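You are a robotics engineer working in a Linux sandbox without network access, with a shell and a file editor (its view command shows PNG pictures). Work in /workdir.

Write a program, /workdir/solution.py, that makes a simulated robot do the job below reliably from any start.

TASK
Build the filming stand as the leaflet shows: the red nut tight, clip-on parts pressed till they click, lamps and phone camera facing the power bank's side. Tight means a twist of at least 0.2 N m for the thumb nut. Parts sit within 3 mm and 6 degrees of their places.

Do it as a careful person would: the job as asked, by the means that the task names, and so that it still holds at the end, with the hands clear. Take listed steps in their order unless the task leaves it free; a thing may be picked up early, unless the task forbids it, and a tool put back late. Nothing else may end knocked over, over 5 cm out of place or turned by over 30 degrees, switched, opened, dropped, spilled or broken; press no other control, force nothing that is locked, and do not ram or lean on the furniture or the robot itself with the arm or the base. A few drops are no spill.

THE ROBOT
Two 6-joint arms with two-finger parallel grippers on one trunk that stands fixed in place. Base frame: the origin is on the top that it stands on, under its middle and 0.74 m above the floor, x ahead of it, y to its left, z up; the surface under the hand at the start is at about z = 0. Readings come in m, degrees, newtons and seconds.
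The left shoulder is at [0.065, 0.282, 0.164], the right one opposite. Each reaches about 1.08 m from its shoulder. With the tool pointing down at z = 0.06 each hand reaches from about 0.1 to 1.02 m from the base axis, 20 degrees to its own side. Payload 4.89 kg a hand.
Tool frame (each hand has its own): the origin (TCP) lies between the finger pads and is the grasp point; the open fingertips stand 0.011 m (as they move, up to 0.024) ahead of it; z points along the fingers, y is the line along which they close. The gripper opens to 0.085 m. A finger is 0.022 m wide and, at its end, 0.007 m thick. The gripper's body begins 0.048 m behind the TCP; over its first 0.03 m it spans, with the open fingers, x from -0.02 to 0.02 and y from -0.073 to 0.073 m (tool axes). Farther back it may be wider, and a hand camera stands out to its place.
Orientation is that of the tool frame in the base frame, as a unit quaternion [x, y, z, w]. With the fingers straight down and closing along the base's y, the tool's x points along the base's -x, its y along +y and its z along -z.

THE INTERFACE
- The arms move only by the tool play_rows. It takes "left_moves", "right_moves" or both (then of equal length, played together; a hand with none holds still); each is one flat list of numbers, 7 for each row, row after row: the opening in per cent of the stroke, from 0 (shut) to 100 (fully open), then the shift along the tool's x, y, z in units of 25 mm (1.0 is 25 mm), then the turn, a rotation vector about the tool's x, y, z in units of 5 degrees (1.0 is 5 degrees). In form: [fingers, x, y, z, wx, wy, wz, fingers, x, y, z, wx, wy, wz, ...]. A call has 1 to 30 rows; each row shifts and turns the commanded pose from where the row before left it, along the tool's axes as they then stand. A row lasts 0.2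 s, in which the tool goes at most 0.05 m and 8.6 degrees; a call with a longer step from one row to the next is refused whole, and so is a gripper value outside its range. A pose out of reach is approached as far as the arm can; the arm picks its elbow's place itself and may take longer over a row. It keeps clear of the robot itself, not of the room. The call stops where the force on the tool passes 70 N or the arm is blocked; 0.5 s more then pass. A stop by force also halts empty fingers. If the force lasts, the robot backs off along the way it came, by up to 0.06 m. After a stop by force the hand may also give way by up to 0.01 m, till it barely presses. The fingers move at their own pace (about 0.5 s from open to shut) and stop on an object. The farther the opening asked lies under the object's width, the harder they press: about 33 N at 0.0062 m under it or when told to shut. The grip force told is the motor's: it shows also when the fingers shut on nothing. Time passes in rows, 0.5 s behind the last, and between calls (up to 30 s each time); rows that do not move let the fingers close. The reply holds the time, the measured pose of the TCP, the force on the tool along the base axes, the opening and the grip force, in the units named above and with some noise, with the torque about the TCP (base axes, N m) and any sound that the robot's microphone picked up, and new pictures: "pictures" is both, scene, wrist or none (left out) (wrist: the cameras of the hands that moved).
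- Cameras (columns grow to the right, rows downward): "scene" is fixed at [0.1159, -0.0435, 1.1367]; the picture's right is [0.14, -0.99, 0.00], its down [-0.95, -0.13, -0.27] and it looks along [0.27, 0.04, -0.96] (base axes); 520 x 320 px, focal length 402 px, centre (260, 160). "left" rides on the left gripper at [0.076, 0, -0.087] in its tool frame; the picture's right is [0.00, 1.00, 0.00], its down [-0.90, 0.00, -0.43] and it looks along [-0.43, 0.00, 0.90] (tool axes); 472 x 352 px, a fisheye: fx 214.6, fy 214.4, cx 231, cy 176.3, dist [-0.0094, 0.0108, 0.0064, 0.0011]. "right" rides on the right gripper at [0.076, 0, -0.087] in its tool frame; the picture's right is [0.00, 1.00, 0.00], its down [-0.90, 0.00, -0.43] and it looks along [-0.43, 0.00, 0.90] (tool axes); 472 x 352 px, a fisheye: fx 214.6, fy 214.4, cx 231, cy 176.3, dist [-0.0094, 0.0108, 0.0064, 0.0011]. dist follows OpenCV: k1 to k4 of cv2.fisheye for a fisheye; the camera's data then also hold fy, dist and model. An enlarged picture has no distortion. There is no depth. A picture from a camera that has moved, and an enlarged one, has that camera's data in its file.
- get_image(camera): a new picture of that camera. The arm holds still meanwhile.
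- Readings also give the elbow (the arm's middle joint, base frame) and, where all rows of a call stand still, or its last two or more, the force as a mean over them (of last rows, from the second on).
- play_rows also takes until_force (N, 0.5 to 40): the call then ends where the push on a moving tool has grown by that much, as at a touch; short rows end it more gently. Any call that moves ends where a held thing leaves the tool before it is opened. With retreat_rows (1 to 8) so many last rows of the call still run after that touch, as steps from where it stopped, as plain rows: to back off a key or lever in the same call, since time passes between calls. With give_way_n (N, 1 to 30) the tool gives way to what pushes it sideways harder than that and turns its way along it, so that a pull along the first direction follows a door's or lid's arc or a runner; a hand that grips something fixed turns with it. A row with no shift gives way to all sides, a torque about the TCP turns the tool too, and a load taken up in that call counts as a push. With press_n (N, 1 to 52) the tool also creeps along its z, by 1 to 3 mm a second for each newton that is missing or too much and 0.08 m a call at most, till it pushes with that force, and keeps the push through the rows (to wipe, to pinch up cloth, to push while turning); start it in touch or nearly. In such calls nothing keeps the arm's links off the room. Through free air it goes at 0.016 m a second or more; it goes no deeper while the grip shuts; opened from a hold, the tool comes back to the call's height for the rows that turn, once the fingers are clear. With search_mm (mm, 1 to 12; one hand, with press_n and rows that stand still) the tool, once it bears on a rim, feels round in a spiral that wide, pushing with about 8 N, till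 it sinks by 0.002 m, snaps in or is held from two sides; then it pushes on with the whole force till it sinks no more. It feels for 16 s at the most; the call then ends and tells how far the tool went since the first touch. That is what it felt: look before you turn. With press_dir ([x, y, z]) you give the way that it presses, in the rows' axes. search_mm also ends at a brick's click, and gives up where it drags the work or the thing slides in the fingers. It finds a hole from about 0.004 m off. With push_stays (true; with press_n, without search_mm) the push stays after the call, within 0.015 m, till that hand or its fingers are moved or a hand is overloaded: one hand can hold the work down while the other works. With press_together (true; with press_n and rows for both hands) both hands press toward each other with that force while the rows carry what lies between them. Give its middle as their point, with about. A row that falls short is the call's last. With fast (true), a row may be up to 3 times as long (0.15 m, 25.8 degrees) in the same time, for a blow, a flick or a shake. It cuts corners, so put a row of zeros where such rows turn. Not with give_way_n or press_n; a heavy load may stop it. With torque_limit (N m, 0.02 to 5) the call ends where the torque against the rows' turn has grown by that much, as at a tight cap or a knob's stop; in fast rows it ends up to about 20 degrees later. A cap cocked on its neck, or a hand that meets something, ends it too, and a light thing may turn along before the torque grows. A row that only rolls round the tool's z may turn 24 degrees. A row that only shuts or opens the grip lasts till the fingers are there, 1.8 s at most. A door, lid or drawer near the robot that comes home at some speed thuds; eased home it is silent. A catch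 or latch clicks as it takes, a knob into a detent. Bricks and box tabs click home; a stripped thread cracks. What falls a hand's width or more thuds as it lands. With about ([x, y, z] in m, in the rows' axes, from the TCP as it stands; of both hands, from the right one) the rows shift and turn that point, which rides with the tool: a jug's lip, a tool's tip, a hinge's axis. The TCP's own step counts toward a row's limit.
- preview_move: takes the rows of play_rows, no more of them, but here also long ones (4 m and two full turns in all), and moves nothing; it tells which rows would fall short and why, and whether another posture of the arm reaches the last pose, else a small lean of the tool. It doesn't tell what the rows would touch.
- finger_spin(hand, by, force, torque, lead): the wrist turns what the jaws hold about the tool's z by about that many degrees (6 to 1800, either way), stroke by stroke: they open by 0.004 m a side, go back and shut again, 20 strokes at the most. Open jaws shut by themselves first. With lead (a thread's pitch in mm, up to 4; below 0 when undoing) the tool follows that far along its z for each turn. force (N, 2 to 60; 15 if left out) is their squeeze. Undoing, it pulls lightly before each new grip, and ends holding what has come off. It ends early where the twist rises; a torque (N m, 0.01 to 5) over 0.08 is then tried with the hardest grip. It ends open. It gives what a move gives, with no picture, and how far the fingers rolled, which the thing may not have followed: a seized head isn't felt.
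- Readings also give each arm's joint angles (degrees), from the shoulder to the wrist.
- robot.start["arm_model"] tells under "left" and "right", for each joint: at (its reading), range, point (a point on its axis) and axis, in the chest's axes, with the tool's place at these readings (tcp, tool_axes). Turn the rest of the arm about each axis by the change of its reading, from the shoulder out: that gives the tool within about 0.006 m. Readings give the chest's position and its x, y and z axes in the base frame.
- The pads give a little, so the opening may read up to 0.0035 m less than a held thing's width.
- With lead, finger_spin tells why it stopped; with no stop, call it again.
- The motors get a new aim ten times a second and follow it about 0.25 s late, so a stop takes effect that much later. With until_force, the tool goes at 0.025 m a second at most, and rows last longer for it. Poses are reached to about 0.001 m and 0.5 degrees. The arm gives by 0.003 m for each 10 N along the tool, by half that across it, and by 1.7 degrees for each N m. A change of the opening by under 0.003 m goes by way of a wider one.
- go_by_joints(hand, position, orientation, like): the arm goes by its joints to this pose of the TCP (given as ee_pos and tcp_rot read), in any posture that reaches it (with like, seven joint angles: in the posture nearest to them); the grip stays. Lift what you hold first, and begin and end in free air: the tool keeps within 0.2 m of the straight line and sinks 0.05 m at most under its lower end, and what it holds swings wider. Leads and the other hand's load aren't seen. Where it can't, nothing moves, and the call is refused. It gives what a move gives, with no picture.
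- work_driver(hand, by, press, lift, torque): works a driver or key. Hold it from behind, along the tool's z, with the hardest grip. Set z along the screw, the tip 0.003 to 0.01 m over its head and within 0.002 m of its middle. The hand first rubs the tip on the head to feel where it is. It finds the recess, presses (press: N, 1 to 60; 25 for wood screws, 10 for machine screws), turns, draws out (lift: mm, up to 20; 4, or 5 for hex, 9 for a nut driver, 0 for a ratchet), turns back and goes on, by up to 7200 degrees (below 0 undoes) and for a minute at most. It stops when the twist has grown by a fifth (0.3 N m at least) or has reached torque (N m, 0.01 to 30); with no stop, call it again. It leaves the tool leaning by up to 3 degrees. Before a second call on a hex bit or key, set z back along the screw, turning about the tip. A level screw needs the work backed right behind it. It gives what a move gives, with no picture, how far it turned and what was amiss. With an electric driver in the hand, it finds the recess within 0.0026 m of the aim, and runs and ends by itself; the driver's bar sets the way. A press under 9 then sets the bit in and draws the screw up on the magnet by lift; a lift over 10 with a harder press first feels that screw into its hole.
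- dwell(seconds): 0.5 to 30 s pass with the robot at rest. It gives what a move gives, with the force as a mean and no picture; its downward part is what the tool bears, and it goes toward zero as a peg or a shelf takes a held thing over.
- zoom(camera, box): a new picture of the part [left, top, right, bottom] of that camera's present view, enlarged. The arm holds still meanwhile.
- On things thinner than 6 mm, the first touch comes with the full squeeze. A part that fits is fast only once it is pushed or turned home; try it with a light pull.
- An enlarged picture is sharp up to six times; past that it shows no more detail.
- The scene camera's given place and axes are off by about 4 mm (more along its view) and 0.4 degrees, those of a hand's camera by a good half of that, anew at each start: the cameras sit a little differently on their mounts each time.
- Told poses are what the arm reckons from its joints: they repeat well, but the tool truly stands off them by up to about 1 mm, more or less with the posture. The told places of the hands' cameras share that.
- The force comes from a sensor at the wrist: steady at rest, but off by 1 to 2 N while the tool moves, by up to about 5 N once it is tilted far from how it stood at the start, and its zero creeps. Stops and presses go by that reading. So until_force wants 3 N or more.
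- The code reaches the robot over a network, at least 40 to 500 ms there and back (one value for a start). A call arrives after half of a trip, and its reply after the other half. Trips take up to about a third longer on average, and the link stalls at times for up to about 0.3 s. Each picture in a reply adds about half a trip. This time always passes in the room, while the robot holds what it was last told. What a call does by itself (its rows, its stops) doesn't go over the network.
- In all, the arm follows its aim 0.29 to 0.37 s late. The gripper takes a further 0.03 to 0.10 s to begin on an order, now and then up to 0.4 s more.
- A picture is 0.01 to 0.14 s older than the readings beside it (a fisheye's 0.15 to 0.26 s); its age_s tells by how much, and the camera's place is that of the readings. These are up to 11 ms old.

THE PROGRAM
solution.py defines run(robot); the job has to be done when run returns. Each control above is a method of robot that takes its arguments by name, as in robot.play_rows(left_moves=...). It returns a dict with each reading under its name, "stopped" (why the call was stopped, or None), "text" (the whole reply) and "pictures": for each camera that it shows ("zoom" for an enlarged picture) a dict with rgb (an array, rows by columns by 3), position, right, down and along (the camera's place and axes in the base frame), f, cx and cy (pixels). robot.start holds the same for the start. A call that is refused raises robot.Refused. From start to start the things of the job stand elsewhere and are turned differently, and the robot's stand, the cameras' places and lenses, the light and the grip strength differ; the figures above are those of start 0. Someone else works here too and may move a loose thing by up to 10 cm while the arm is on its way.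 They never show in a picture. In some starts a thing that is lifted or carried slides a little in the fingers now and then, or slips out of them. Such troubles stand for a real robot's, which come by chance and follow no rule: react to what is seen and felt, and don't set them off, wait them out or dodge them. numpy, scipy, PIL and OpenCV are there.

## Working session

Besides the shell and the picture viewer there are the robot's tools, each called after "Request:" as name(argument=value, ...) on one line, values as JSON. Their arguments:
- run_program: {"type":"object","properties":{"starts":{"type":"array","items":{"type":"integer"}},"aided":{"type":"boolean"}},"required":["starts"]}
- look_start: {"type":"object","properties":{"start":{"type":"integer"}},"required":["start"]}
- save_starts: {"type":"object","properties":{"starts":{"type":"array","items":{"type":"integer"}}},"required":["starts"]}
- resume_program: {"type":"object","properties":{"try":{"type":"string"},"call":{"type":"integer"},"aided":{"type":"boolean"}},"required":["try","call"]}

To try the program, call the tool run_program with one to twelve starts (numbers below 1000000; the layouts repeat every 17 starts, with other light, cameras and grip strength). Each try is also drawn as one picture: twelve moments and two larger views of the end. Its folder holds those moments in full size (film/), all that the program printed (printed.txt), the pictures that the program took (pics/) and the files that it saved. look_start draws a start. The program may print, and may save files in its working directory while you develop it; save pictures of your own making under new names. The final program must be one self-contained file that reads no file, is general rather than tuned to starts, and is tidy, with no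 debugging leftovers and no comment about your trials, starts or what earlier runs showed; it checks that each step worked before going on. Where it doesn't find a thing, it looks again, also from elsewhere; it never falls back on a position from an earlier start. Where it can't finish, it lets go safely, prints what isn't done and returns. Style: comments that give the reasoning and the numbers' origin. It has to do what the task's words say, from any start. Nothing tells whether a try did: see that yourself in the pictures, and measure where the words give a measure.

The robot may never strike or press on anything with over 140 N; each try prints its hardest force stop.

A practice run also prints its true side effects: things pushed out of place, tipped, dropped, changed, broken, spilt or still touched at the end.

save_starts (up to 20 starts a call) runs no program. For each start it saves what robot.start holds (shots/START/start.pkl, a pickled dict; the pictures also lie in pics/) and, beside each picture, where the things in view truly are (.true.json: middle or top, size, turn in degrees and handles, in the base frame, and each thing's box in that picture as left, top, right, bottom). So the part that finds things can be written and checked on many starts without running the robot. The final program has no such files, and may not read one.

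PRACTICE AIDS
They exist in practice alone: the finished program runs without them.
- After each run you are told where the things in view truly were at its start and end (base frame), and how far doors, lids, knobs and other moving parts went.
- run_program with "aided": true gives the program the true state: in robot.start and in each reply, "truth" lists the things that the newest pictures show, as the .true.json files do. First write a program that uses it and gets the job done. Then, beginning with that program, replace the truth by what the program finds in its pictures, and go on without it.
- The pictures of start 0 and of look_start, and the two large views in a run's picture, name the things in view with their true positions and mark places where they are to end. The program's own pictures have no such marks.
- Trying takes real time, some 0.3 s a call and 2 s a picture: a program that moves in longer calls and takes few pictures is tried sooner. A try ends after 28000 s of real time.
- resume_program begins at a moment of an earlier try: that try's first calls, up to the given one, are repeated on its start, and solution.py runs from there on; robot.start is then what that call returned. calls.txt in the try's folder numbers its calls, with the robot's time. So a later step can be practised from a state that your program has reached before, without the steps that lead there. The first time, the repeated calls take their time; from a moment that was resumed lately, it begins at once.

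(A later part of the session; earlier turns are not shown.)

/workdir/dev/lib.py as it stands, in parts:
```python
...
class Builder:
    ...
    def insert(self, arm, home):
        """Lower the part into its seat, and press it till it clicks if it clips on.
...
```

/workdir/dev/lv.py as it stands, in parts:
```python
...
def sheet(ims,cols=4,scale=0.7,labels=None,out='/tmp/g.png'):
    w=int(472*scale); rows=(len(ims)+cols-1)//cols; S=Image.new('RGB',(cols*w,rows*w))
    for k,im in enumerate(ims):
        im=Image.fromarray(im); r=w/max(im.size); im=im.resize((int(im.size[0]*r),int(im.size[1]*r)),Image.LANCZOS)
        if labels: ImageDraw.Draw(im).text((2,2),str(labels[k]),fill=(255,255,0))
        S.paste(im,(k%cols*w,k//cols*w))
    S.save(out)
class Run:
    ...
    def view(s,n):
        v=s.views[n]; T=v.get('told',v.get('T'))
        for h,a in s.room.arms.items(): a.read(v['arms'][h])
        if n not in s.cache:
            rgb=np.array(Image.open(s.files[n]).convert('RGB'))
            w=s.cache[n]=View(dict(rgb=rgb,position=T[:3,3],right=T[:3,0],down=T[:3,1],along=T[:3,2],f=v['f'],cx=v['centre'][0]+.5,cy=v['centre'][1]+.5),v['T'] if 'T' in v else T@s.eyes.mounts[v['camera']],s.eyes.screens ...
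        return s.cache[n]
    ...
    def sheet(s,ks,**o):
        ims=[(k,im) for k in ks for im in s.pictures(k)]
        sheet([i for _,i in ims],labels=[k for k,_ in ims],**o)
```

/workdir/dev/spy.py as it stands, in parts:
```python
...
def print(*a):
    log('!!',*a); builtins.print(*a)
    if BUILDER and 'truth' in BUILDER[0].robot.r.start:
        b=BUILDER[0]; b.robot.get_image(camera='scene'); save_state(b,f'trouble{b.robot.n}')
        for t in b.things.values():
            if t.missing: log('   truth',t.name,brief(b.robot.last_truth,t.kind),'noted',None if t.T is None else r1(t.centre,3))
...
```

Request:
run_program(starts=[61,62,63,64,65,66,67,68,69,70,71,73], aided=true)

```text
start 61: the program ran to its end; ended at 1062 s after 795 calls; force stops 0; side effects: none; picture: runs/025_start61/film.png
truly, at the start (base frame, m): cast foot middle [0.223, -0.002, 0.02], turned -39.0 degrees; power bank middle [0.275, 0.489, 0.011], turned 52.0 degrees; cross bar middle [0.479, 0.016, 0.022], turned -87.0 degrees; purple phone middle [0.438, 0.366, 0.043], turned -94.0 degrees; blue filter middle [0.381, 0.413, 0.044], turned -94.0 degrees; orange filter middle [0.375, 0.331, 0.044], turned -94.0 degrees; square column middle [0.384, 0.056, 0.064], turned -47.0 degrees; thumb nut middle [0.466, -0.221, 0.006], turned 13.0 degrees; phone cradle middle [0.172, 0.307, 0.016], turned 2.0 degrees; video lamp middle [0.172, -0.199, 0.033], turned 106.0 degrees; video lamp middle [0.303, -0.229, 0.033], turned 52.0 degrees; microphone middle [0.125, -0.33, 0.038], turned -82.0 degrees; foam windshield middle [0.458, -0.307, 0.02], turned 101.0 degrees; leaflet middle [0.678, -0.014, 0.133], turned -78.0 degrees; bar rest middle [0.479, 0.016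, 0.006], turned -87.0 degrees; slotted block middle [0.405, 0.333, 0.014], turned -94.0 degrees
truly, at the end (base frame, m): cast foot middle [0.223, -0.002, 0.02], turned -39.0 degrees; power bank middle [0.199, -0.03, 0.027], turned -39.0 degrees; cross bar middle [0.233, 0.01, 0.136], turned -40.0 degrees; purple phone middle [0.512, 0.339, 0.004], turned -112.0 degrees; blue filter middle [0.181, 0.064, 0.136], turned 37.0 degrees; orange filter middle [0.417, 0.038, 0.002], turned -175.0 degrees; square column middle [0.242, 0.021, 0.08], turned -39.0 degrees; thumb nut middle [0.242, 0.021, 0.14], turned 40.0 degrees; phone cradle middle [0.222, -0.003, 0.15], turned -40.0 degrees; video lamp middle [0.012, -0.181, 0.017], turned 40.0 degrees; video lamp middle [0.261, -0.195, 0.017], turned 65.0 degrees; microphone middle [0.125, -0.33, 0.038], turned -82.0 degrees; foam windshield middle [0.362, 0.03, 0.02], turned 149.0 degrees; slotted block middle [0.405, 0.333, 0.014], turned -94.0 degrees; bar rest middle [0.479, 0.016, 0.006], turned -87.0 degrees

start 62: the program ran to its end; ended at 1228 s after 626 calls; force stops 0; side effects: none; picture: runs/025_start62/film.png
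truly, at the start (base frame, m): cast foot middle [0.294, -0.017, 0.02], turned 1.0 degrees; power bank middle [0.117, 0.285, 0.011], turned 43.0 degrees; cross bar middle [0.543, -0.213, 0.018], turned -90.0 degrees; purple phone middle [0.526, 0.177, 0.043], turned -104.0 degrees; blue filter middle [0.479, 0.233, 0.044], turned -104.0 degrees; orange filter middle [0.458, 0.154, 0.044], turned -104.0 degrees; square column middle [0.363, 0.088, 0.064], turned 88.0 degrees; thumb nut middle [0.367, -0.135, 0.006], turned 59.0 degrees; phone cradle middle [0.25, 0.121, 0.016], turned -140.0 degrees; video lamp middle [0.375, -0.198, 0.033], turned -16.0 degrees; video lamp middle [0.101, -0.258, 0.033], turned -29.0 degrees; microphone middle [0.232, -0.362, 0.038], turned 44.0 degrees; foam windshield middle [0.404, -0.361, 0.02], turned 24.0 degrees; slotted block middle [0.488, 0.15, 0.014], turned -104.0 degrees; leaflet middle [0.696, -0.111, 0.133], turned -89.0 degrees; bar rest middle [0.496, -0.101, 0.006], turned -91.0 degrees
truly, at the end (base frame, m): cast foot middle [0.294, -0.017, 0.02], turned 1.0 degrees; power bank middle [0.295, -0.054, 0.027], turned 1.0 degrees; cross bar middle [0.293, -0.001, 0.136], turned 1.0 degrees; purple phone middle [0.498, -0.117, 0.009], turned -171.0 degrees; blue filter middle [0.331, 0.013, 0.039], turned 71.0 degrees; orange filter middle [0.465, 0.085, 0.03], turned -158.0 degrees; square column middle [0.293, 0.013, 0.08], turned 91.0 degrees; thumb nut middle [0.293, 0.013, 0.14], turned 49.0 degrees; phone cradle middle [0.294, -0.018, 0.15], turned -179.0 degrees; video lamp middle [0.171, -0.004, 0.167], turned 1.0 degrees; video lamp middle [0.415, -0.001, 0.167], turned 1.0 degrees; microphone middle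 [0.353, 0.014, 0.172], turned 92.0 degrees; foam windshield middle [0.353, 0.014, 0.205], turned 61.0 degrees; slotted block middle [0.488, 0.15, 0.014], turned -104.0 degrees; bar rest middle [0.501, -0.1, 0.006], turned -93.0 degrees; leaflet middle [0.696, -0.111, 0.133], turned -89.0 degrees

start 63: the program ran to its end; ended at 155 s after 87 calls; force stops 0; side effects: none; picture: runs/025_start63/film.png
truly, at the start (base frame, m): cast foot middle [0.221, 0.056, 0.02], turned -174.0 degrees; power bank middle [0.184, 0.256, 0.011], turned 11.0 degrees; cross bar middle [0.505, -0.032, 0.02], turned -84.0 degrees; purple phone middle [0.396, 0.32, 0.043], turned -89.0 degrees; blue filter middle [0.335, 0.362, 0.044], turned -89.0 degrees; orange filter middle [0.336, 0.28, 0.044], turned -89.0 degrees; square column middle [0.161, 0.346, 0.064], turned -147.0 degrees; phone cradle middle [0.382, 0.098, 0.016], turned 164.0 degrees; video lamp middle [0.493, -0.438, 0.033], turned 82.0 degrees; video lamp middle [0.193, -0.27, 0.033], turned 48.0 degrees; microphone middle [0.313, -0.235, 0.038], turned -151.0 degrees; foam windshield middle [0.158, -0.129, 0.02], turned 13.0 degrees; leaflet middle [0.669, -0.019, 0.133], turned -92.0 degrees; bar rest middle [0.462, -0.046, 0.006], turned -87.0 degrees; slotted block middle [0.366, 0.285, 0.014], turned -89.0 degrees
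truly, at the end (base frame, m): 
Trying again: the power bank slipped out of the fingers.
Trying again: no hand can get at the power bank.
Trying again: no hand can get at the power bank.
Trying again: no hand can get at the power bank.
Trying again: no hand can get at the power bank.
Trying again: no hand can get at the power bank.
Trying again: no hand can get at the power bank.
Trying again: no hand can get at the power bank.
GAVE UP 8 tries at the power bank failed

start 64: the program ran to its end; ended at 1078 s after 620 calls; force stops 0; side effects: none; picture: runs/025_start64/film.png
truly, at the start (base frame, m): cast foot middle [0.151, 0.159, 0.02], turned 76.0 degrees; power bank middle [0.549, 0.224, 0.011], turned 140.0 degrees; cross bar middle [0.534, -0.094, 0.022], turned -95.0 degrees; purple phone middle [0.365, 0.198, 0.043], turned -97.0 degrees; blue filter middle [0.31, 0.248, 0.044], turned -97.0 degrees; orange filter middle [0.301, 0.166, 0.044], turned -97.0 degrees; square column middle [0.431, 0.383, 0.064], turned 100.0 degrees; thumb nut middle [0.389, 0.008, 0.006], turned 91.0 degrees; phone cradle middle [0.358, -0.063, 0.016], turned -20.0 degrees; video lamp middle [0.4, -0.319, 0.033], turned 11.0 degrees; video lamp middle [0.253, -0.089, 0.033], turned 71.0 degrees; microphone middle [0.45, -0.217, 0.038], turned -159.0 degrees; foam windshield middle [0.263, -0.167, 0.02], turned 72.0 degrees; leaflet middle [0.707, -0.051, 0.133], turned -89.0 degrees; bar rest middle [0.501, -0.081, 0.006], turned -87.0 degrees
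truly, at the end (base frame, m): cast foot middle [0.151, 0.16, 0.02], turned 76.0 degrees; power bank middle [0.185, 0.15, 0.027], turned 76.0 degrees; cross bar middle [0.135, 0.163, 0.136], turned 75.0 degrees; purple phone middle [0.284, 0.13, 0.029], turned -180.0 degrees; blue filter middle [0.324, 0.217, 0.025], turned -97.0 degrees; orange filter middle [0.212, 0.263, 0.002], turned -101.0 degrees; square column middle [0.122, 0.167, 0.08], turned 76.0 degrees; thumb nut middle [0.122, 0.167, 0.14], turned 73.0 degrees; phone cradle middle [0.149, 0.157, 0.032], turned 76.0 degrees; video lamp middle [0.398, -0.327, 0.033], turned -12.0 degrees; video lamp middle [0.19, 0.276, 0.167], turned 77.0 degrees; microphone middle [0.375, -0.256, 0.011], turned 178.0 degrees; foam windshield middle [0.237, 0.072, 0.016], turned 83.0 degrees; slotted block middle [0.331, 0.166, 0.014], turned -96.0 degrees; bar rest middle [0.501, -0.081, 0.006], turned -87.0 degrees
Trying again: the power bank slipped out of the fingers.

start 65: the program ran to its end; ended at 1221 s after 724 calls; force stops 0; side effects: fs bar was dropped, not set down; fs phone was dropped, not set down; fs lamp1 was dropped, not set down; fs lamp0 was dropped, not set down; picture: runs/025_start65/film.png
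truly, at the start (base frame, m): cast foot middle [0.346, 0.119, 0.02], turned -81.0 degrees; power bank middle [0.495, 0.441, 0.011], turned -164.0 degrees; cross bar middle [0.517, 0.126, 0.022], turned -88.0 degrees; purple phone middle [0.378, 0.448, 0.043], turned -92.0 degrees; blue filter middle [0.319, 0.493, 0.044], turned -92.0 degrees; orange filter middle [0.317, 0.411, 0.044], turned -92.0 degrees; square column middle [0.291, -0.024, 0.064], turned -24.0 degrees; thumb nut middle [0.226, 0.052, 0.006], turned -36.0 degrees; phone cradle middle [0.175, 0.187, 0.016], turned 33.0 degrees; video lamp middle [0.211, -0.078, 0.033], turned -48.0 degrees; video lamp middle [0.299, -0.136, 0.033], turned -4.0 degrees; microphone middle [0.223, -0.201, 0.038], turned 171.0 degrees; leaflet middle [0.691, 0.04, 0.133], turned -97.0 degrees; bar rest middle [0.506, 0.04, 0.006], turned -88.0 degrees; slotted block middle [0.347, 0.414, 0.014], turned -92.0 degrees
truly, at the end (base frame, m): cast foot middle [0.346, 0.119, 0.02], turned -81.0 degrees; power bank middle [0.31, 0.113, 0.027], turned 99.0 degrees; cross bar middle [0.583, 0.111, 0.01], turned -99.0 degrees; purple phone middle [0.408, 0.206, 0.033], turned -83.0 degrees; blue filter middle [0.359, 0.264, 0.002], turned -79.0 degrees; orange filter middle [0.317, 0.411, 0.044], turned -92.0 degrees; square column middle [0.42, 0.128, 0.037], turned 8.0 degrees; thumb nut middle [0.589, 0.125, 0.014], turned -106.0 degrees; phone cradle middle [0.536, 0.158, 0.018], turned 97.0 degrees; video lamp middle [0.278, -0.009, 0.033], turned -57.0 degrees; video lamp middle [0.424, -0.073, 0.027], turned 155.0 degrees; microphone middle [0.165, -0.223, 0.011], turned 105.0 degrees; foam windshield middle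 [0.409, 0.052, 0.036], turned 55.0 degrees; slotted block middle [0.347, 0.414, 0.014], turned -92.0 degrees; bar rest middle [0.513, 0.04, 0.006], turned -92.0 degrees; leaflet middle [0.698, 0.039, 0.133], turned -99.0 degrees
Trying again: the power bank stopped 4 mm short of its seat.

start 66: the program ran to its end; ended at 1157 s after 675 calls; force stops 0; side effects: none; picture: runs/025_start66/film.png
truly, at the start (base frame, m): cast foot middle [0.231, 0.085, 0.02], turned 83.0 degrees; power bank middle [0.324, 0.336, 0.011], turned 94.0 degrees; cross bar middle [0.564, -0.091, 0.019], turned -89.0 degrees; purple phone middle [0.463, 0.362, 0.043], turned -88.0 degrees; blue filter middle [0.401, 0.403, 0.044], turned -88.0 degrees; orange filter middle [0.404, 0.321, 0.044], turned -88.0 degrees; square column middle [0.216, 0.367, 0.064], turned -48.0 degrees; thumb nut middle [0.348, -0.114, 0.006], turned 161.0 degrees; phone cradle middle [0.308, 0.477, 0.016], turned -129.0 degrees; video lamp middle [0.45, -0.212, 0.033], turned -97.0 degrees; video lamp middle [0.217, -0.122, 0.033], turned -170.0 degrees; microphone middle [0.328, -0.205, 0.038], turned 96.0 degrees; foam windshield middle [0.51, -0.384, 0.02], turned -106.0 degrees; slotted block middle [0.434, 0.326, 0.014], turned -88.0 degrees; leaflet middle [0.719, -0.021, 0.133], turned -88.0 degrees; bar rest middle [0.561, 0.054, 0.006], turned -89.0 degrees
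truly, at the end (base frame, m): cast foot middle [0.23, 0.085, 0.02], turned 83.0 degrees; power bank middle [0.266, 0.08, 0.027], turned 83.0 degrees; cross bar middle [0.215, 0.086, 0.136], turned 82.0 degrees; purple phone middle [0.446, 0.165, 0.004], turned -173.0 degrees; blue filter middle [0.186, -0.04, 0.002], turned -83.0 degrees; orange filter middle [0.244, 0.212, 0.209], turned -107.0 degrees; square column middle [0.201, 0.088, 0.08], turned -7.0 degrees; thumb nut middle [0.201, 0.088, 0.14], turned 160.0 degrees; phone cradle middle [0.232, 0.084, 0.15], turned -98.0 degrees; video lamp middle [0.199, -0.035, 0.167], turned 82.0 degrees; video lamp middle [0.233, 0.207, 0.167], turned 82.0 degrees; microphone middle [0.208, 0.148, 0.172], turned 141.0 degrees; foam windshield middle [0.208, 0.148, 0.205], turned -38.0 degrees; slotted block middle [0.433, 0.326, 0.014], turned -88.0 degrees; bar rest middle [0.561, 0.054, 0.006], turned -89.0 degrees; leaflet middle [0.719, -0.021, 0.133], turned -88.0 degrees
Trying again: the left lamp is no longer where it was.

start 67: the program ran to its end; ended at 431 s after 250 calls; force stops 0; side effects: fs column is still touched; picture: runs/025_start67/film.png
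truly, at the start (base frame, m): cast foot middle [0.28, 0.038, 0.02], turned 93.0 degrees; cross bar middle [0.485, -0.163, 0.02], turned -78.0 degrees; purple phone middle [0.399, 0.314, 0.043], turned -81.0 degrees; blue filter middle [0.333, 0.347, 0.044], turned -81.0 degrees; orange filter middle [0.346, 0.266, 0.044], turned -81.0 degrees; square column middle [0.187, 0.389, 0.064], turned 25.0 degrees; thumb nut middle [0.408, -0.395, 0.006], turned 161.0 degrees; phone cradle middle [0.196, 0.267, 0.016], turned -36.0 degrees; video lamp middle [0.204, -0.227, 0.033], turned -126.0 degrees; video lamp middle [0.242, -0.112, 0.033], turned -86.0 degrees; microphone middle [0.291, -0.215, 0.038], turned 4.0 degrees; leaflet middle [0.662, -0.021, 0.133], turned -91.0 degrees; bar rest middle [0.496, -0.035, 0.006], turned -95.0 degrees; slotted block middle [0.375, 0.275, 0.014], turned -81.0 degrees
truly, at the end (base frame, m): cast foot middle [0.28, 0.038, 0.02], turned 93.0 degrees; power bank middle [0.316, 0.04, 0.027], turned 93.0 degrees; cross bar middle [0.485, -0.163, 0.02], turned -78.0 degrees; purple phone middle [0.399, 0.314, 0.043], turned -81.0 degrees; blue filter middle [0.333, 0.347, 0.044], turned -81.0 degrees; orange filter middle [0.346, 0.266, 0.044], turned -81.0 degrees; square column middle [0.187, 0.389, 0.094], turned 25.0 degrees; thumb nut middle [0.408, -0.395, 0.006], turned 161.0 degrees; phone cradle middle [0.196, 0.267, 0.016], turned -36.0 degrees; video lamp middle [0.204, -0.227, 0.033], turned -126.0 degrees; video lamp middle [0.242, -0.112, 0.033], turned -86.0 degrees; microphone middle [0.291, -0.215, 0.038], turned 4.0 degrees; slotted block middle [0.375, 0.275, 0.014], turned -81.0 degrees
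Trying again: there is no room to put the column down.
Trying again: there is no room to put the column down.
Trying again: there is no room to put the column down.
Trying again: there is no room to put the column down.
Trying again: there is no room to put the column down.
Trying again: there is no room to put the column down.
Trying again: there is no room to put the column down.
Trying again: there is no room to put the column down.
GAVE UP 8 tries at the column failed

start 68: the program ran to its end; ended at 858 s after 491 calls; force stops 0; side effects: fs bar was dropped, not set down; fs column was dropped, not set down; fs lamp1 was dropped, not set down; picture: runs/025_start68/film.png
truly, at the start (base frame, m): cast foot middle [0.326, 0.092, 0.02], turned -178.0 degrees; power bank middle [0.317, 0.432, 0.011], turned -46.0 degrees; cross bar middle [0.481, -0.046, 0.022], turned -95.0 degrees; purple phone middle [0.472, 0.379, 0.043], turned -93.0 degrees; blue filter middle [0.414, 0.425, 0.044], turned -93.0 degrees; orange filter middle [0.41, 0.343, 0.044], turned -93.0 degrees; square column middle [0.295, 0.258, 0.064], turned 81.0 degrees; thumb nut middle [0.235, -0.036, 0.006], turned 50.0 degrees; phone cradle middle [0.12, 0.237, 0.016], turned 71.0 degrees; video lamp middle [0.218, -0.382, 0.033], turned 37.0 degrees; video lamp middle [0.367, -0.06, 0.033], turned 48.0 degrees; microphone middle [0.355, -0.203, 0.038], turned 62.0 degrees; foam windshield middle [0.186, -0.279, 0.02], turned -81.0 degrees; leaflet middle [0.686, 0.161, 0.133], turned -92.0 degrees; slotted block middle [0.441, 0.345, 0.014], turned -93.0 degrees; bar rest middle [0.481, -0.046, 0.006], turned -95.0 degrees
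truly, at the end (base frame, m): cast foot middle [0.326, 0.092, 0.02], turned -178.0 degrees; power bank middle [0.322, 0.231, 0.011], turned -165.0 degrees; cross bar middle [0.464, -0.011, 0.035], turned -114.0 degrees; purple phone middle [0.429, 0.376, 0.037], turned -99.0 degrees; blue filter middle [0.411, 0.426, 0.044], turned -92.0 degrees; orange filter middle [0.364, 0.148, 0.025], turned 158.0 degrees; square column middle [0.492, 0.054, 0.015], turned 102.0 degrees; thumb nut middle [0.235, -0.035, 0.006], turned 15.0 degrees; phone cradle middle [0.245, 0.187, 0.016], turned 31.0 degrees; video lamp middle [0.176, -0.318, 0.017], turned 52.0 degrees; video lamp middle [0.355, -0.043, 0.033], turned 62.0 degrees; microphone middle [0.279, 0.081, 0.054], turned 115.0 degrees; foam windshield middle [0.19, -0.27, 0.02], turned -83.0 degrees; slotted block middle [0.439, 0.346, 0.014], turned -92.0 degrees; leaflet middle [0.686, 0.161, 0.133], turned -92.0 degrees; bar rest middle [0.512, -0.06, 0.006], turned -114.0 degrees

start 69: the program ran to its end; ended at 853 s after 503 calls; force stops 0; side effects: fs phone was dropped, not set down; fs bar was dropped, not set down; fs lamp1 was dropped, not set down; picture: runs/025_start69/film.png
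truly, at the start (base frame, m): cast foot middle [0.221, -0.011, 0.02], turned -112.0 degrees; power bank middle [0.21, 0.339, 0.011], turned 176.0 degrees; cross bar middle [0.461, -0.032, 0.022], turned -92.0 degrees; purple phone middle [0.427, 0.343, 0.043], turned -86.0 degrees; blue filter middle [0.364, 0.382, 0.044], turned -86.0 degrees; orange filter middle [0.369, 0.3, 0.044], turned -86.0 degrees; square column middle [0.496, 0.276, 0.064], turned -154.0 degrees; thumb nut middle [0.545, -0.257, 0.006], turned 92.0 degrees; phone cradle middle [0.375, 0.111, 0.016], turned -132.0 degrees; video lamp middle [0.452, -0.428, 0.033], turned 26.0 degrees; video lamp middle [0.338, -0.382, 0.033], turned 169.0 degrees; microphone middle [0.277, -0.281, 0.038], turned 18.0 degrees; foam windshield middle [0.175, -0.327, 0.02], turned 98.0 degrees; leaflet middle [0.669, 0.025, 0.133], turned -90.0 degrees; slotted block middle [0.399, 0.306, 0.014], turned -86.0 degrees; bar rest middle [0.461, -0.032, 0.006], turned -92.0 degrees
truly, at the end (base frame, m): cast foot middle [0.221, -0.011, 0.02], turned -112.0 degrees; power bank middle [0.187, 0.003, 0.027], turned 68.0 degrees; cross bar middle [0.257, 0.029, 0.043], turned -107.0 degrees; purple phone middle [0.449, 0.131, 0.015], turned -119.0 degrees; blue filter middle [0.393, 0.504, 0.002], turned 174.0 degrees; orange filter middle [0.2, -0.164, 0.002], turned -112.0 degrees; square column middle [0.362, -0.069, 0.015], turned 159.0 degrees; thumb nut middle [0.521, -0.205, 0.006], turned 98.0 degrees; phone cradle middle [0.194, 0.013, 0.054], turned -113.0 degrees; video lamp middle [0.515, -0.396, 0.027], turned -76.0 degrees; video lamp middle [0.336, -0.341, 0.033], turned -178.0 degrees; microphone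 middle [0.276, -0.281, 0.038], turned 28.0 degrees; foam windshield middle [0.174, -0.327, 0.02], turned 98.0 degrees; slotted block middle [0.399, 0.306, 0.014], turned -86.0 degrees; bar rest middle [0.461, -0.033, 0.006], turned -92.0 degrees; leaflet middle [0.669, 0.025, 0.133], turned -90.0 degrees

start 70: the program ran to its end; ended at 1006 s after 610 calls; force stops 0; side effects: none; picture: runs/025_start70/film.png
truly, at the start (base frame, m): cast foot middle [0.346, -0.03, 0.02], turned 94.0 degrees; power bank middle [0.113, -0.029, 0.011], turned -70.0 degrees; cross bar middle [0.407, -0.187, 0.019], turned 179.0 degrees; purple phone middle [0.44, 0.282, 0.043], turned -94.0 degrees; blue filter middle [0.384, 0.329, 0.044], turned -94.0 degrees; orange filter middle [0.378, 0.247, 0.044], turned -94.0 degrees; square column middle [0.537, 0.242, 0.064], turned 165.0 degrees; thumb nut middle [0.191, 0.042, 0.006], turned -41.0 degrees; phone cradle middle [0.174, 0.299, 0.016], turned -150.0 degrees; video lamp middle [0.426, -0.329, 0.033], turned 18.0 degrees; video lamp middle [0.32, -0.503, 0.033], turned 137.0 degrees; microphone middle [0.145, -0.32, 0.038], turned 12.0 degrees; foam windshield middle [0.168, -0.229, 0.02], turned 53.0 degrees; leaflet middle [0.695, -0.117, 0.133], turned -86.0 degrees; slotted block middle [0.408, 0.249, 0.014], turned -94.0 degrees; bar rest middle [0.484, -0.088, 0.006], turned -91.0 degrees
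truly, at the end (base frame, m): cast foot middle [0.346, -0.03, 0.02], turned 94.0 degrees; power bank middle [0.381, -0.027, 0.027], turned -86.0 degrees; cross bar middle [0.33, -0.031, 0.136], turned 94.0 degrees; purple phone middle [0.389, -0.039, 0.071], turned 95.0 degrees; blue filter middle [0.442, 0.044, 0.01], turned -64.0 degrees; orange filter middle [0.377, 0.246, 0.044], turned -94.0 degrees; square column middle [0.316, -0.032, 0.08], turned 94.0 degrees; thumb nut middle [0.316, -0.032, 0.14], turned -67.0 degrees; phone cradle middle [0.189, 0.284, 0.016], turned -146.0 degrees; video lamp middle [0.422, -0.284, 0.033], turned 37.0 degrees; video lamp middle [0.348, 0.093, 0.167], turned 93.0 degrees; microphone middle [0.33, -0.087, 0.145], turned 9.0 degrees; foam windshield middle [0.212, -0.167, 0.02], turned 69.0 degrees; bar rest middle [0.484, -0.089, 0.006], turned -91.0 degrees; slotted block middle [0.407, 0.249, 0.014], turned -94.0 degrees; leaflet middle [0.695, -0.117, 0.133], turned -86.0 degrees

start 71: the program ran to its end; ended at 872 s after 547 calls; force stops 0; side effects: fs bar is still touched; fs nut is still touched; picture: runs/025_start71/film.png
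truly, at the start (base frame, m): cast foot middle [0.229, -0.072, 0.02], turned 83.0 degrees; power bank middle [0.214, 0.311, 0.011], turned -8.0 degrees; cross bar middle [0.432, -0.139, 0.018], turned 71.0 degrees; purple phone middle [0.406, 0.297, 0.043], turned -91.0 degrees; blue filter middle [0.347, 0.341, 0.044], turned -91.0 degrees; orange filter middle [0.345, 0.259, 0.044], turned -91.0 degrees; square column middle [0.493, 0.218, 0.064], turned 4.0 degrees; thumb nut middle [0.305, -0.395, 0.006], turned -154.0 degrees; phone cradle middle [0.264, 0.091, 0.016], turned -168.0 degrees; video lamp middle [0.17, -0.279, 0.033], turned -57.0 degrees; video lamp middle [0.43, -0.365, 0.033], turned -35.0 degrees; microphone middle [0.32, -0.304, 0.038], turned -81.0 degrees; foam windshield middle [0.496, -0.388, 0.02], turned -8.0 degrees; leaflet middle [0.684, -0.047, 0.133], turned -95.0 degrees; slotted block middle [0.375, 0.262, 0.014], turned -91.0 degrees; bar rest middle [0.483, -0.157, 0.006], turned -86.0 degrees
truly, at the end (base frame, m): cast foot middle [0.229, -0.072, 0.02], turned 83.0 degrees; power bank middle [0.265, -0.076, 0.027], turned -97.0 degrees; cross bar middle [0.456, 0.036, 0.122], turned 81.0 degrees; purple phone middle [0.406, 0.297, 0.043], turned -91.0 degrees; blue filter middle [0.347, 0.341, 0.044], turned -91.0 degrees; orange filter middle [0.345, 0.259, 0.044], turned -91.0 degrees; square column middle [0.45, 0.029, 0.065], turned -99.0 degrees; thumb nut middle [0.441, 0.039, 0.129], turned 134.0 degrees; phone cradle middle [0.264, 0.091, 0.016], turned -168.0 degrees; video lamp middle [0.17, -0.279, 0.033], turned -57.0 degrees; video lamp middle [0.43, -0.365, 0.033], turned -35.0 degrees; microphone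 middle [0.32, -0.304, 0.038], turned -81.0 degrees; foam windshield middle [0.496, -0.388, 0.02], turned -8.0 degrees; bar rest middle [0.483, -0.157, 0.006], turned -86.0 degrees; leaflet middle [0.684, -0.047, 0.133], turned -95.0 degrees; slotted block middle [0.375, 0.262, 0.014], turned -91.0 degrees
Trying again: the nut took a twist of 0.06 N m only.
Trying again: the nut and its place can't be made out.
Trying again: the nut and its place can't be made out.
Trying again: the nut and its place can't be made out.
Trying again: the nut and its place can't be made out.
Trying again: the nut and its place can't be made out.
Trying again: the nut and its place can't be made out.
Trying again: the right arm fell short by 15 mm (None).
GAVE UP 8 tries at the nut failed

start 73: the program ran to its end; ended at 957 s after 513 calls; force stops 0; side effects: none; picture: runs/025_start73/film.png
truly, at the start (base frame, m): cast foot middle [0.349, 0.03, 0.02], turned -99.0 degrees; power bank middle [0.301, 0.171, 0.011], turned -178.0 degrees; cross bar middle [0.503, -0.117, 0.022], turned -100.0 degrees; purple phone middle [0.453, 0.332, 0.043], turned -89.0 degrees; blue filter middle [0.393, 0.374, 0.044], turned -89.0 degrees; orange filter middle [0.394, 0.292, 0.044], turned -89.0 degrees; square column middle [0.545, 0.317, 0.064], turned -172.0 degrees; thumb nut middle [0.329, -0.111, 0.006], turned 137.0 degrees; phone cradle middle [0.322, 0.26, 0.016], turned 102.0 degrees; video lamp middle [0.316, -0.301, 0.033], turned -157.0 degrees; video lamp middle [0.218, -0.415, 0.033], turned -66.0 degrees; microphone middle [0.41, -0.258, 0.038], turned -112.0 degrees; foam windshield middle [0.367, -0.197, 0.02], turned 121.0 degrees; bar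 rest middle [0.503, -0.117, 0.006], turned -100.0 degrees; leaflet middle [0.684, 0.019, 0.133], turned -93.0 degrees; slotted block middle [0.424, 0.296, 0.014], turned -89.0 degrees
truly, at the end (base frame, m): cast foot middle [0.349, 0.03, 0.02], turned -99.0 degrees; power bank middle [0.313, 0.035, 0.027], turned 82.0 degrees; cross bar middle [0.365, 0.028, 0.136], turned -98.0 degrees; purple phone middle [0.454, 0.332, 0.043], turned -89.0 degrees; blue filter middle [0.417, 0.144, 0.007], turned -173.0 degrees; orange filter middle [0.391, -0.089, 0.011], turned -22.0 degrees; square column middle [0.378, 0.026, 0.08], turned 171.0 degrees; thumb nut middle [0.222, -0.134, 0.006], turned 179.0 degrees; phone cradle middle [0.323, 0.258, 0.016], turned 101.0 degrees; video lamp middle [0.549, -0.102, 0.033], turned 28.0 degrees; video lamp middle [0.234, -0.489, 0.033], turned -66.0 degrees; microphone middle [0.419, -0.212, 0.038], turned -117.0 degrees; foam windshield middle [0.394, -0.167, 0.02], turned 115.0 degrees; slotted block middle [0.425, 0.296, 0.014], turned -89.0 degrees
```

```bash
cd /workdir; grep -h -E "^DROP|^trouble" runs/025_*/log.txt | sed 's/\[0\.\([0-9]*\), /[.\1, /g' | sort -k2,3 | cut -c1-150 | head -c 12000
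```

```text
DROP bar u0.38 from [.449, 0.015, 0.166] lean 0 to ([.464, -0.011, 0.035], -114.0, 21, [.0, 0.069]) 3
DROP bar u0.68 from [.246, 0.027, 0.175] lean 0 to ([.257, 0.029, 0.043], -107.0, 13, [.0, 0.086]) 3
DROP bar u0.80 from [.419, 0.107, 0.178] lean 0 to ([.583, 0.111, 0.01], -99.0, 0, [.0, 0.02]) 3
DROP blue filter u0.18 from [.414, 0.425, 0.184] lean 0 to ([.414, 0.425, 0.044], -93.0, 0, [.01, 0.078]) 3
DROP blue filter u0.20 from [.3, 0.212, 0.149] lean 0 to ([.324, 0.217, 0.025], -98.0, 115, [.01, 0.041]) 3
DROP blue filter u0.26 from [.365, 0.356, 0.192] lean 0 to ([.393, 0.504, 0.002], 174.0, 90, [.0, 0.003]) 3
DROP blue filter u0.34 from [.423, 0.137, 0.186] lean 0 to ([.331, 0.013, 0.039], -35.0, 90, [.016, 0.062]) 3
DROP blue filter u0.52 from [.45, 0.028, 0.215] lean 1 to ([.442, 0.044, 0.01], -64.0, 79, [.0, 0.02]) 3
DROP blue filter u0.67 from [.379, 0.188, 0.251] lean 0 to ([.416, 0.144, 0.007], -173.0, 98, [.0, 0.013]) 3
DROP blue filter u0.82 from [.227, -0.048, 0.255] lean 0 to ([.186, -0.04, 0.002], -83.0, 90, [.0, 0.003]) 3
DROP blue filter u0.85 from [.15, 0.063, 0.259] lean 1 to ([.181, 0.064, 0.136], 37.0, 90, [.134, 0.137]) 3
DROP blue filter u0.91 from [.325, 0.266, 0.259] lean 0 to ([.359, 0.264, 0.002], -79.0, 90, [.0, 0.003]) 3
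DROP column u0.78 from [.352, 0.063, 0.157] lean 0 to ([.453, 0.052, 0.033], 77.0, 83, [.008, 0.058]) 3
DROP column u0.96 from [.271, -0.032, 0.129] lean 0 to ([.362, -0.069, 0.015], 159.0, 86, [-0.008, 0.038]) 3
DROP column u0.99 from [.4, 0.129, 0.129] lean 0 to ([.41, 0.129, 0.041], 9.0, 59, [-0.008, 0.089]) 3
DROP cradle u0.25 from [.194, 0.278, 0.174] lean 0 to ([.189, 0.284, 0.016], -146.0, 0, [.0, 0.031]) 3
DROP cradle u0.27 from [.328, 0.25, 0.173] lean 0 to ([.323, 0.258, 0.016], 101.0, 0, [.0, 0.031]) 3
DROP cradle u0.58 from [.254, 0.18, 0.177] lean 0 to ([.12, 0.237, 0.166], 71.0, 0, [.151, 0.182]) 3
DROP cradle u0.70 from [.17, 0.14, 0.178] lean 0 to ([.149, 0.157, 0.032], 76.0, 180, [.016, 0.047]) 3
DROP cradle u0.76 from [.182, 0.004, 0.184] lean 0 to ([.194, 0.013, 0.054], -113.0, 0, [.038, 0.069]) 3
DROP cradle u1.04 from [.384, 0.126, 0.184] lean 0 to ([.536, 0.158, 0.018], 97.0, 92, [.0, 0.035]) 3
DROP left lamp u0.09 from [.217, -0.383, 0.153] lean 0 to ([.218, -0.382, 0.033], 37.0, 0, [.0, 0.066]) 3
DROP left lamp u0.09 from [.452, -0.428, 0.153] lean 0 to ([.515, -0.396, 0.027], -76.0, 90, [.0, 0.054]) 3
DROP left lamp u0.10 from [.4, -0.319, 0.033] lean 0 to ([.398, -0.327, 0.033], -12.0, 0, [.0, 0.066]) 3
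DROP left lamp u0.34 from [.42, -0.277, 0.151] lean 0 to ([.422, -0.284, 0.033], 37.0, 0, [.0, 0.066]) 3
DROP left lamp u0.39 from [.284, -0.0, 0.188] lean 0 to ([.278, -0.009, 0.033], -57.0, 0, [.0, 0.066]) 3
DROP left lamp u0.40 from [.393, -0.179, 0.171] lean 0 to ([.549, -0.102, 0.033], 28.0, 180, [.0, 0.066]) 3
DROP left lamp u0.76 from [.147, 0.023, 0.22] lean 1 to ([.012, -0.181, 0.017], 40.0, 91, [-0.001, 0.035]) 3
trouble left lamp the left lamp is no longer where it was
trouble microphone no hand can get at the microphone
DROP microphone u0.06 from [.223, -0.201, 0.112] lean 0 to ([.165, -0.223, 0.011], 105.0, 95, [-0.01, 0.032]) 3
DROP microphone u0.10 from [.449, -0.217, 0.135] lean 0 to ([.375, -0.256, 0.011], 178.0, 95, [-0.007, 0.029]) 3
DROP microphone u0.18 from [.277, -0.281, 0.172] lean 0 to ([.276, -0.281, 0.038], 28.0, 0, [.0, 0.075]) 3
DROP microphone u0.34 from [.42, -0.199, 0.155] lean 0 to ([.419, -0.212, 0.038], -117.0, 0, [.0, 0.075]) 3
DROP microphone u0.75 from [.321, -0.029, 0.205] lean 1 to ([.33, -0.087, 0.145], 9.0, 95, [.127, 0.163]) 3
DROP microphone u0.93 from [.279, 0.081, 0.208] lean 0 to ([.355, -0.203, 0.038], 62.0, 0, [.0, 0.075]) 3
DROP nut u0.30 from [.516, -0.204, 0.158] lean 0 to ([.521, -0.205, 0.006], 98.0, 0, [.0, 0.011]) 3
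DROP nut u0.45 from [.272, -0.014, 0.161] lean 0 to ([.235, -0.035, 0.006], 15.0, 0, [.0, 0.011]) 3
DROP nut u0.54 from [.207, -0.129, 0.388] lean 40 to ([.222, -0.134, 0.006], 179.0, 0, [.0, 0.011]) 3
DROP nut u0.97 from [.398, 0.116, 0.174] lean 0 to ([.589, 0.125, 0.014], -106.0, 0, [.008, 0.019]) 3
DROP orange filter u0.17 from [.377, 0.247, 0.131] lean 0 to ([.377, 0.246, 0.044], -94.0, 0, [.01, 0.078]) 3
DROP orange filter u0.46 from [.36, 0.207, 0.218] lean 0 to ([.364, 0.148, 0.025], 158.0, 90, [.023, 0.026]) 3
DROP orange filter u0.46 from [.46, 0.092, 0.233] lean 0 to ([.466, 0.084, 0.03], -157.0, 90, [.028, 0.031]) 3
DROP orange filter u0.53 from [.238, 0.263, 0.212] lean 0 to ([.212, 0.263, 0.002], -101.0, 90, [.0, 0.003]) 3
DROP orange filter u0.54 from [.412, 0.067, 0.217] lean 1 to ([.417, 0.038, 0.002], -175.0, 90, [.0, 0.003]) 3
DROP orange filter u0.91 from [.317, 0.411, 0.044] lean 0 to ([.317, 0.411, 0.044], -92.0, 0, [.01, 0.078]) 3
DROP orange filter u0.92 from [.329, -0.116, 0.259] lean 0 to ([.391, -0.089, 0.011], -22.0, 77, [.0, 0.021]) 3
DROP orange filter u0.99 from [.167, -0.148, 0.259] lean 0 to ([.2, -0.164, 0.002], -112.0, 90, [.0, 0.003]) 3
DROP orange filter u1.01 from [.241, 0.181, 0.259] lean 0 to ([.244, 0.212, 0.209], -107.0, 55, [.171, 0.248]) 3
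trouble orange filter the orange filter is no longer where it was
trouble phone the phone is no longer where it was
DROP phone u0.22 from [.432, 0.299, 0.147] lean 0 to ([.512, 0.339, 0.004], -112.0, 90, [.0, 0.008]) 3
DROP phone u0.39 from [.447, 0.293, 0.195] lean 0 to ([.429, 0.376, 0.037], -99.0, 38, [.009, 0.066]) 3
DROP phone u0.44 from [.406, 0.205, 0.172] lean 0 to ([.446, 0.165, 0.004], -173.0, 90, [.0, 0.008]) 3
DROP phone u0.46 from [.283, 0.16, 0.177] lean 0 to ([.284, 0.13, 0.029], -180.0, 116, [.002, 0.055]) 3
DROP phone u0.48 from [.389, 0.137, 0.204] lean 0 to ([.449, 0.131, 0.015], -119.0, 90, [.01, 0.02]) 3
DROP phone u0.64 from [.408, 0.203, 0.214] lean 0 to ([.408, 0.206, 0.033], -83.0, 0, [.0, 0.066]) 3
DROP phone u0.67 from [.342, -0.03, 0.275] lean 0 to ([.498, -0.117, 0.009], -171.0, 90, [.005, 0.013]) 3
DROP phone u0.92 from [.453, 0.332, 0.043] lean 0 to ([.454, 0.332, 0.043], -89.0, 0, [.01, 0.076]) 3
DROP phone u1.07 from [.387, -0.027, 0.224] lean 1 to ([.389, -0.039, 0.071], 95.0, 0, [.038, 0.104]) 3
DROP power bank u0.94 from [.323, 0.168, 0.059] lean 0 to ([.322, 0.231, 0.011], -165.0, 180, [.0, 0.022]) 3
DROP right lamp u0.26 from [.303, -0.229, 0.19] lean 0 to ([.261, -0.195, 0.017], 65.0, 91, [-0.001, 0.035]) 3
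DROP right lamp u0.26 from [.352, -0.038, 0.185] lean 0 to ([.367, -0.06, 0.033], 48.0, 0, [.0, 0.066]) 3
DROP right lamp u0.36 from [.334, -0.328, 0.187] lean 0 to ([.336, -0.341, 0.033], -178.0, 0, [.0, 0.066]) 3
DROP right lamp u0.40 from [.217, -0.415, 0.033] lean 0 to ([.234, -0.489, 0.033], -66.0, 0, [.0, 0.066]) 3
DROP right lamp u0.77 from [.403, 0.006, 0.202] lean 0 to ([.424, -0.073, 0.027], 155.0, 90, [.0, 0.054]) 3
DROP right lamp u0.91 from [.191, 0.276, 0.203] lean 0 to ([.19, 0.276, 0.167], 77.0, 0, [.134, 0.2]) 3
DROP right lamp u1.02 from [.349, 0.093, 0.203] lean 1 to ([.348, 0.093, 0.167], 93.0, 0, [.134, 0.2]) 3
trouble right lamp the fingers closed to 0 mm at the right lamp
trouble windshield the fingers met something on the way to the windshield
DROP windshield u0.17 from [.175, -0.327, 0.14] lean 0 to ([.174, -0.327, 0.02], 98.0, 0, [.0, 0.04]) 3
DROP windshield u0.26 from [.19, -0.27, 0.02] lean 0 to ([.186, -0.279, 0.02], -81.0, 0, [.0, 0.04]) 3
DROP windshield u0.39 from [.235, -0.17, 0.155] lean 0 to ([.212, -0.167, 0.02], 69.0, 0, [.0, 0.04]) 3
DROP windshield u0.40 from [.384, -0.152, 0.177] lean 0 to ([.394, -0.167, 0.02], 115.0, 0, [.0, 0.04]) 3
DROP windshield u0.48 from [.263, 0.078, 0.199] lean 0 to ([.237, 0.072, 0.016], 83.0, 90, [-0.005, 0.037]) 3
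DROP windshield u0.77 from [.316, -0.006, 0.248] lean 1 to ([.362, 0.03, 0.02], 149.0, 180, [.0, 0.04]) 3
DROP windshield u0.86 from [.409, 0.057, 0.254] lean 0 to ([.409, 0.052, 0.036], 55.0, 0, [.016, 0.056]) 3
```

```bash
cd /workdir; for s in 63 67; do echo "--- $s"; grep -v "^  spot" runs/025_start$s/log.txt | cut -c1-220 | head -24; done | head -c 7000; echo; grep -v "^  spot" runs/025_start71/log.txt | cut -c1-200 | head -40 | head -c 5000
```

```text
--- 63
first drop 8
== power bank call 40 240s clicks 0
  look0 power bank: [-0.4, 0.2, -0.0] [0.0, 0.0, -0.1] score 0.89 sup 0.75 seen 0.88 f847
  picked power bank right tilt 0 w44.0 F[0.0, 0.0, -1.2]
   #58 t104 r  p[183.7, 256.4, 166.1] F[0.3, -0.5, 0.4] M[0.07, 0.02, 0.01] w0.0 stopped in row 9: the held thing left the tool 
!! Trying again: the power bank slipped out of the fingers.
   truth power bank [([0.184, 0.256, 0.04], 11.0, 'tilt', 0, [0.029, 0.051])] noted [0.183, 0.256, 0.146]
!! Trying again: no hand can get at the power bank.
!! Trying again: no hand can get at the power bank.
!! Trying again: no hand can get at the power bank.
!! Trying again: no hand can get at the power bank.
!! Trying again: no hand can get at the power bank.
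!! Trying again: no hand can get at the power bank.
!! Trying again: no hand can get at the power bank.
!! GAVE UP 8 tries at the power bank failed
--- 67
first drop 8
== power bank call 40 244s clicks 0
  look0 power bank: [0.8, -0.0, 0.2] [0.0, 0.0, -0.1] score 0.92 sup 0.84 seen 0.88 f855
  picked power bank left tilt 0 w44.1 F[0.3, 0.0, -1.3]
  look1 power bank held: [-0.2, -0.1, -0.1] [-0.0, -0.0, 0.0] score 0.79 sup 0.74 seen 0.75 f601
  look2 power bank held: [-0.1, -0.0, -0.7] [0.0, -0.3, -0.2] score 0.92 sup 0.84 seen 0.75 f601
  look3 foot: [0.3, -0.3, 0.1] [0.0, 0.0, -0.1] score 0.76 sup 0.70 seen 0.57 f1006
  inserted: off [0.2, 0.1, 0.4] [0.2, -0.1, -0.1]
== column call 87 383s clicks 0
   new keys {'right hand would fall short': 'row 1, 2, 3 (row 1: the arm would meet the other arm; short by 0.48 m and 18.0 d'}
  look4 column: [0.8, -0.6, -0.2] [0.0, 0.0, 0.4] score 0.79 sup 0.78 seen 0.88 f1395
  picked column right tilt -15 w36.1 F[-0.8, 0.7, -1.8]
   new keys {'left hand would fall short': 'row 2, 3, 4, 5, 6, 7, 8, 9 (row 2: the arm would meet the other arm; short by 0.'}
!! Trying again: there is no room to put the column down.
!! Trying again: there is no room to put the column down.
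!! Trying again: there is no room to put the column down.
!! Trying again: there is no room to put the column down.
!! Trying again: there is no room to put the column down.
!! Trying again: there is no room to put the column down.
!! Trying again: there is no room to put the column down.
!! Trying again: there is no room to put the column down.
!! GAVE UP 8 tries at the column failed

first drop 5
== power bank call 40 232s clicks 0
  look0 power bank: [0.6, -0.1, 0.3] [0.0, 0.0, -0.2] score 0.90 sup 0.78 seen 0.88 f848
  picked power bank right tilt 0 w44.0 F[0.2, 0.1, -0.8]
  look1 power bank held: [-0.1, 0.1, -0.1] [-0.0, -0.0, -0.0] score 0.77 sup 0.78 seen 0.76 f607
  look2 power bank held: [0.2, 0.1, -1.0] [-0.0, 0.1, 0.0] score 0.94 sup 0.88 seen 0.68 f607
  look3 foot: [0.2, 0.3, 0.3] [0.0, 0.0, 0.5] score 0.89 sup 0.87 seen 0.51 f1020
  inserted: off [0.0, -0.8, 0.7] [-0.1, 0.2, -0.2]
== column call 90 375s clicks 0
  look4 column: [-0.1, 0.5, -0.0] [0.0, 0.0, 0.0] score 0.64 sup 0.59 seen 0.75 f1366
  picked column left tilt 0 w35.6 F[0.6, 0.4, -1.4]
  look5 column held: [-0.2, 0.1, -0.0] [-0.0, 0.0, -0.0] score 0.66 sup 0.68 seen 0.77 f862
  look6 column held: [-0.0, -0.7, -0.3] [0.4, 0.0, -0.0] score 0.73 sup 0.73 seen 0.77 f862
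  look7 foot+: [0.2, 0.1, -0.4] [0.0, 0.0, -0.3] score 0.78 sup 0.78 seen 0.92 f1327
   #135 t230 l  p[199.1, -67.2, 137.7] F[0.8, -0.8, 3.4] M[0.08, -0.1, 0.02] w35.6  ['snap']
  inserted: off [0.2, -0.1, 0.2] [-0.1, -0.2, -0.0]
== bar call 139 510s clicks 1
  look8 bar: [-1.5, 0.1, 1.3] [-0.6, 0.4, 0.2] score 0.89 sup 0.86 seen 0.84 f1244
  picked bar right tilt 0 w56.0 F[-0.5, 0.0, -1.7]
  look9 bar held: [0.2, 0.1, 0.0] [0.0, 0.0, -0.0] score 0.80 sup 0.74 seen 0.44 f817
  look10 bar held: [0.2, 0.1, 0.1] [-0.0, 0.0, 0.3] score 0.90 sup 0.89 seen 0.40 f817
  look11 foot+: [0.2, -0.3, -0.0] [0.0, 0.0, 0.1] score 0.66 sup 0.66 seen 0.40 f1280
  look12 column: [-0.0, -0.1, 0.0] [0.0, 0.0, -0.1] score 0.79 sup 0.72 seen 0.28 f1280
   #178 t302 r {'until_force': 3.5} p[213.3, -69.7, 155.3] F[-0.1, 0.4, -1.3] M[-0.03, -0.01, 0.02] w56.0 stopped in row 5: touch 
  inserted: off [-0.3, -0.2, 1.1] [0.0, -0.2, -0.2]
== nut call 195 682s clicks 1
  look13 nut: [-0.7, -0.3, 0.0] [0.0, 0.0, 0.0] score 0.83 sup 0.83 seen 1.00 f1410
  picked nut left tilt 0 w26.9 F[0.5, 0.2, -0.9]
  look14 nut held: [0.1, -0.0, 0.0] [0.0, -0.0, -0.0] score 0.76 sup 0.74 seen 0.78 f1359
  look15 nut held: [-0.4, -0.0, 1.1] [-0.0, 2.8, -0.0] score 0.80 sup 0.81 seen 0.78 f1359
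  look16 bar: [0.3, 0.4, 0.6] [1.8, -0.1, -0.7] score 0.75 sup 0.60 seen 0.66 f1011
   #225 t382 l {'until_force': 3.5} p[199.6, -68.0, 170.6] F[-0.7, 0.2, -0.7] M[-0.08, 0.21, 0.03] w26.9 stopped in row 18: touch 
  inserted: off [-0.4, -0.4, 7.0] [0.1, -0.0, 0.1]
   #239 t414 l {'torque_limit': 0.08} p[199.6, -68.1, 169.6] F[1.1, -0.1, 0.0] M[-0.14, 0.17, 0.0] w26.0 stopped in row 18: the torque grew by the amount asked 
   #271 t458 l {'until_force': 7} p[199.6, -68.2, 169.4] F[1.0, 0.6, 0.3] M[-0.06, 0.14, 0.01] w26.0 stopped in row 5: touch 
!! Trying again: the nut took a twist of 0.06 N m only.
  look17 nut: [-0.3, 0.1, -0.0] [0.0, 0.0, 0.0] score 0.83 sup 0.80 seen 1.00 f1395
   #288 t487 r  p[198.9, -68.7, 199.3] F[0.1, -0.3, -2.6] M[0.05, 0.05, 0.01] w26.9  ['pop']
  picked nut right tilt 0 w26.9 F[0.3, 0.0, -2.6]
  look18 nut held: [0.4, -0.0, 0.0] [-0.0, 0.0, 0.0] score 0.74 sup 0.73 seen 0.78 f1380
```

```bash
cd /workdir; grep -A3 "truth power" runs/025_start63/log.txt | cut -c1-200; ls runs/025_start63/pics | tail -12; python3 - <<'E'
import sys; sys.path.insert(0,'/workdir/dev')
from lv import *
R=Run('025_start63')
ns=sorted(R.views)[-3:]
ims=[R.view(n).rgb for n in ns]
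import glob
ims.append(np.array(Image.open(sorted(glob.glob('/workdir/runs/025_start63/pics/*scene.png'))[1]).convert('RGB')))
sheet(ims,scale=0.9)
for m in R.of('move')[-22:]: print(m['n'],m['t'],m['hand'],np.round(m['pos'],3),m['w'],m['stopped'],m['heard'])
E
```

```text
   truth power bank [([0.184, 0.256, 0.04], 11.0, 'tilt', 0, [0.029, 0.051])] noted [0.183, 0.256, 0.146]
  spot power bank 0.43 True [0.171, 0.323, 0.011] yaw -156 lean 0
!! Trying again: no hand can get at the power bank.
!! Trying again: no hand can get at the power bank.
098_scene.json
098_scene.png
099_scene.json
099_scene.png
100_scene.json
100_scene.png
101_scene.json
101_scene.png
102_scene.json
102_scene.png
103_scene.json
103_scene.png
47 86.8 right [0.184 0.256 0.1  ] 0.056 None None
49 89.0 right [0.184 0.256 0.071] 0.056 None None
50 90.1 right [0.184 0.256 0.071] 0.056 None None
51 93.0 right [0.184 0.256 0.031] 0.056 None None
52 94.1 right [0.184 0.256 0.031] 0.056 None None
53 96.0 right [0.184 0.257 0.031] 0.044 None None
54 97.1 right [0.184 0.257 0.031] 0.044 None None
55 99.6 right [0.183 0.256 0.06 ] 0.044 None None
56 100.7 right [0.183 0.256 0.06 ] 0.044 None None
58 103.6 right [0.184 0.256 0.166] 0.0 stopped in row 9 (right hand): the held thing left the tool; the commanded pose is now the measured one None
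61 111.3 right [ 0.482 -0.431  0.45 ] 0.0 None None
62 112.8 right [ 0.482 -0.431  0.449] 0.0 None None
63 113.9 right [ 0.482 -0.431  0.449] 0.0 None None
65 119.5 left [0.128 0.256 0.27 ] 0.0852 None None
66 120.6 left [0.128 0.256 0.27 ] 0.0852 None None
69 127.0 left [0.211 0.209 0.27 ] 0.0852 None None
70 128.1 left [0.211 0.209 0.27 ] 0.0852 None None
73 134.0 left [0.024 0.129 0.65 ] 0.0852 None None
74 135.1 left [0.024 0.129 0.65 ] 0.0852 None None
76 142.2 right [0.175 0.311 0.269] 0.0 None None
77 143.9 right [0.175 0.311 0.269] 0.0 None None
78 145.0 right [0.175 0.311 0.269] 0.0 None None
```

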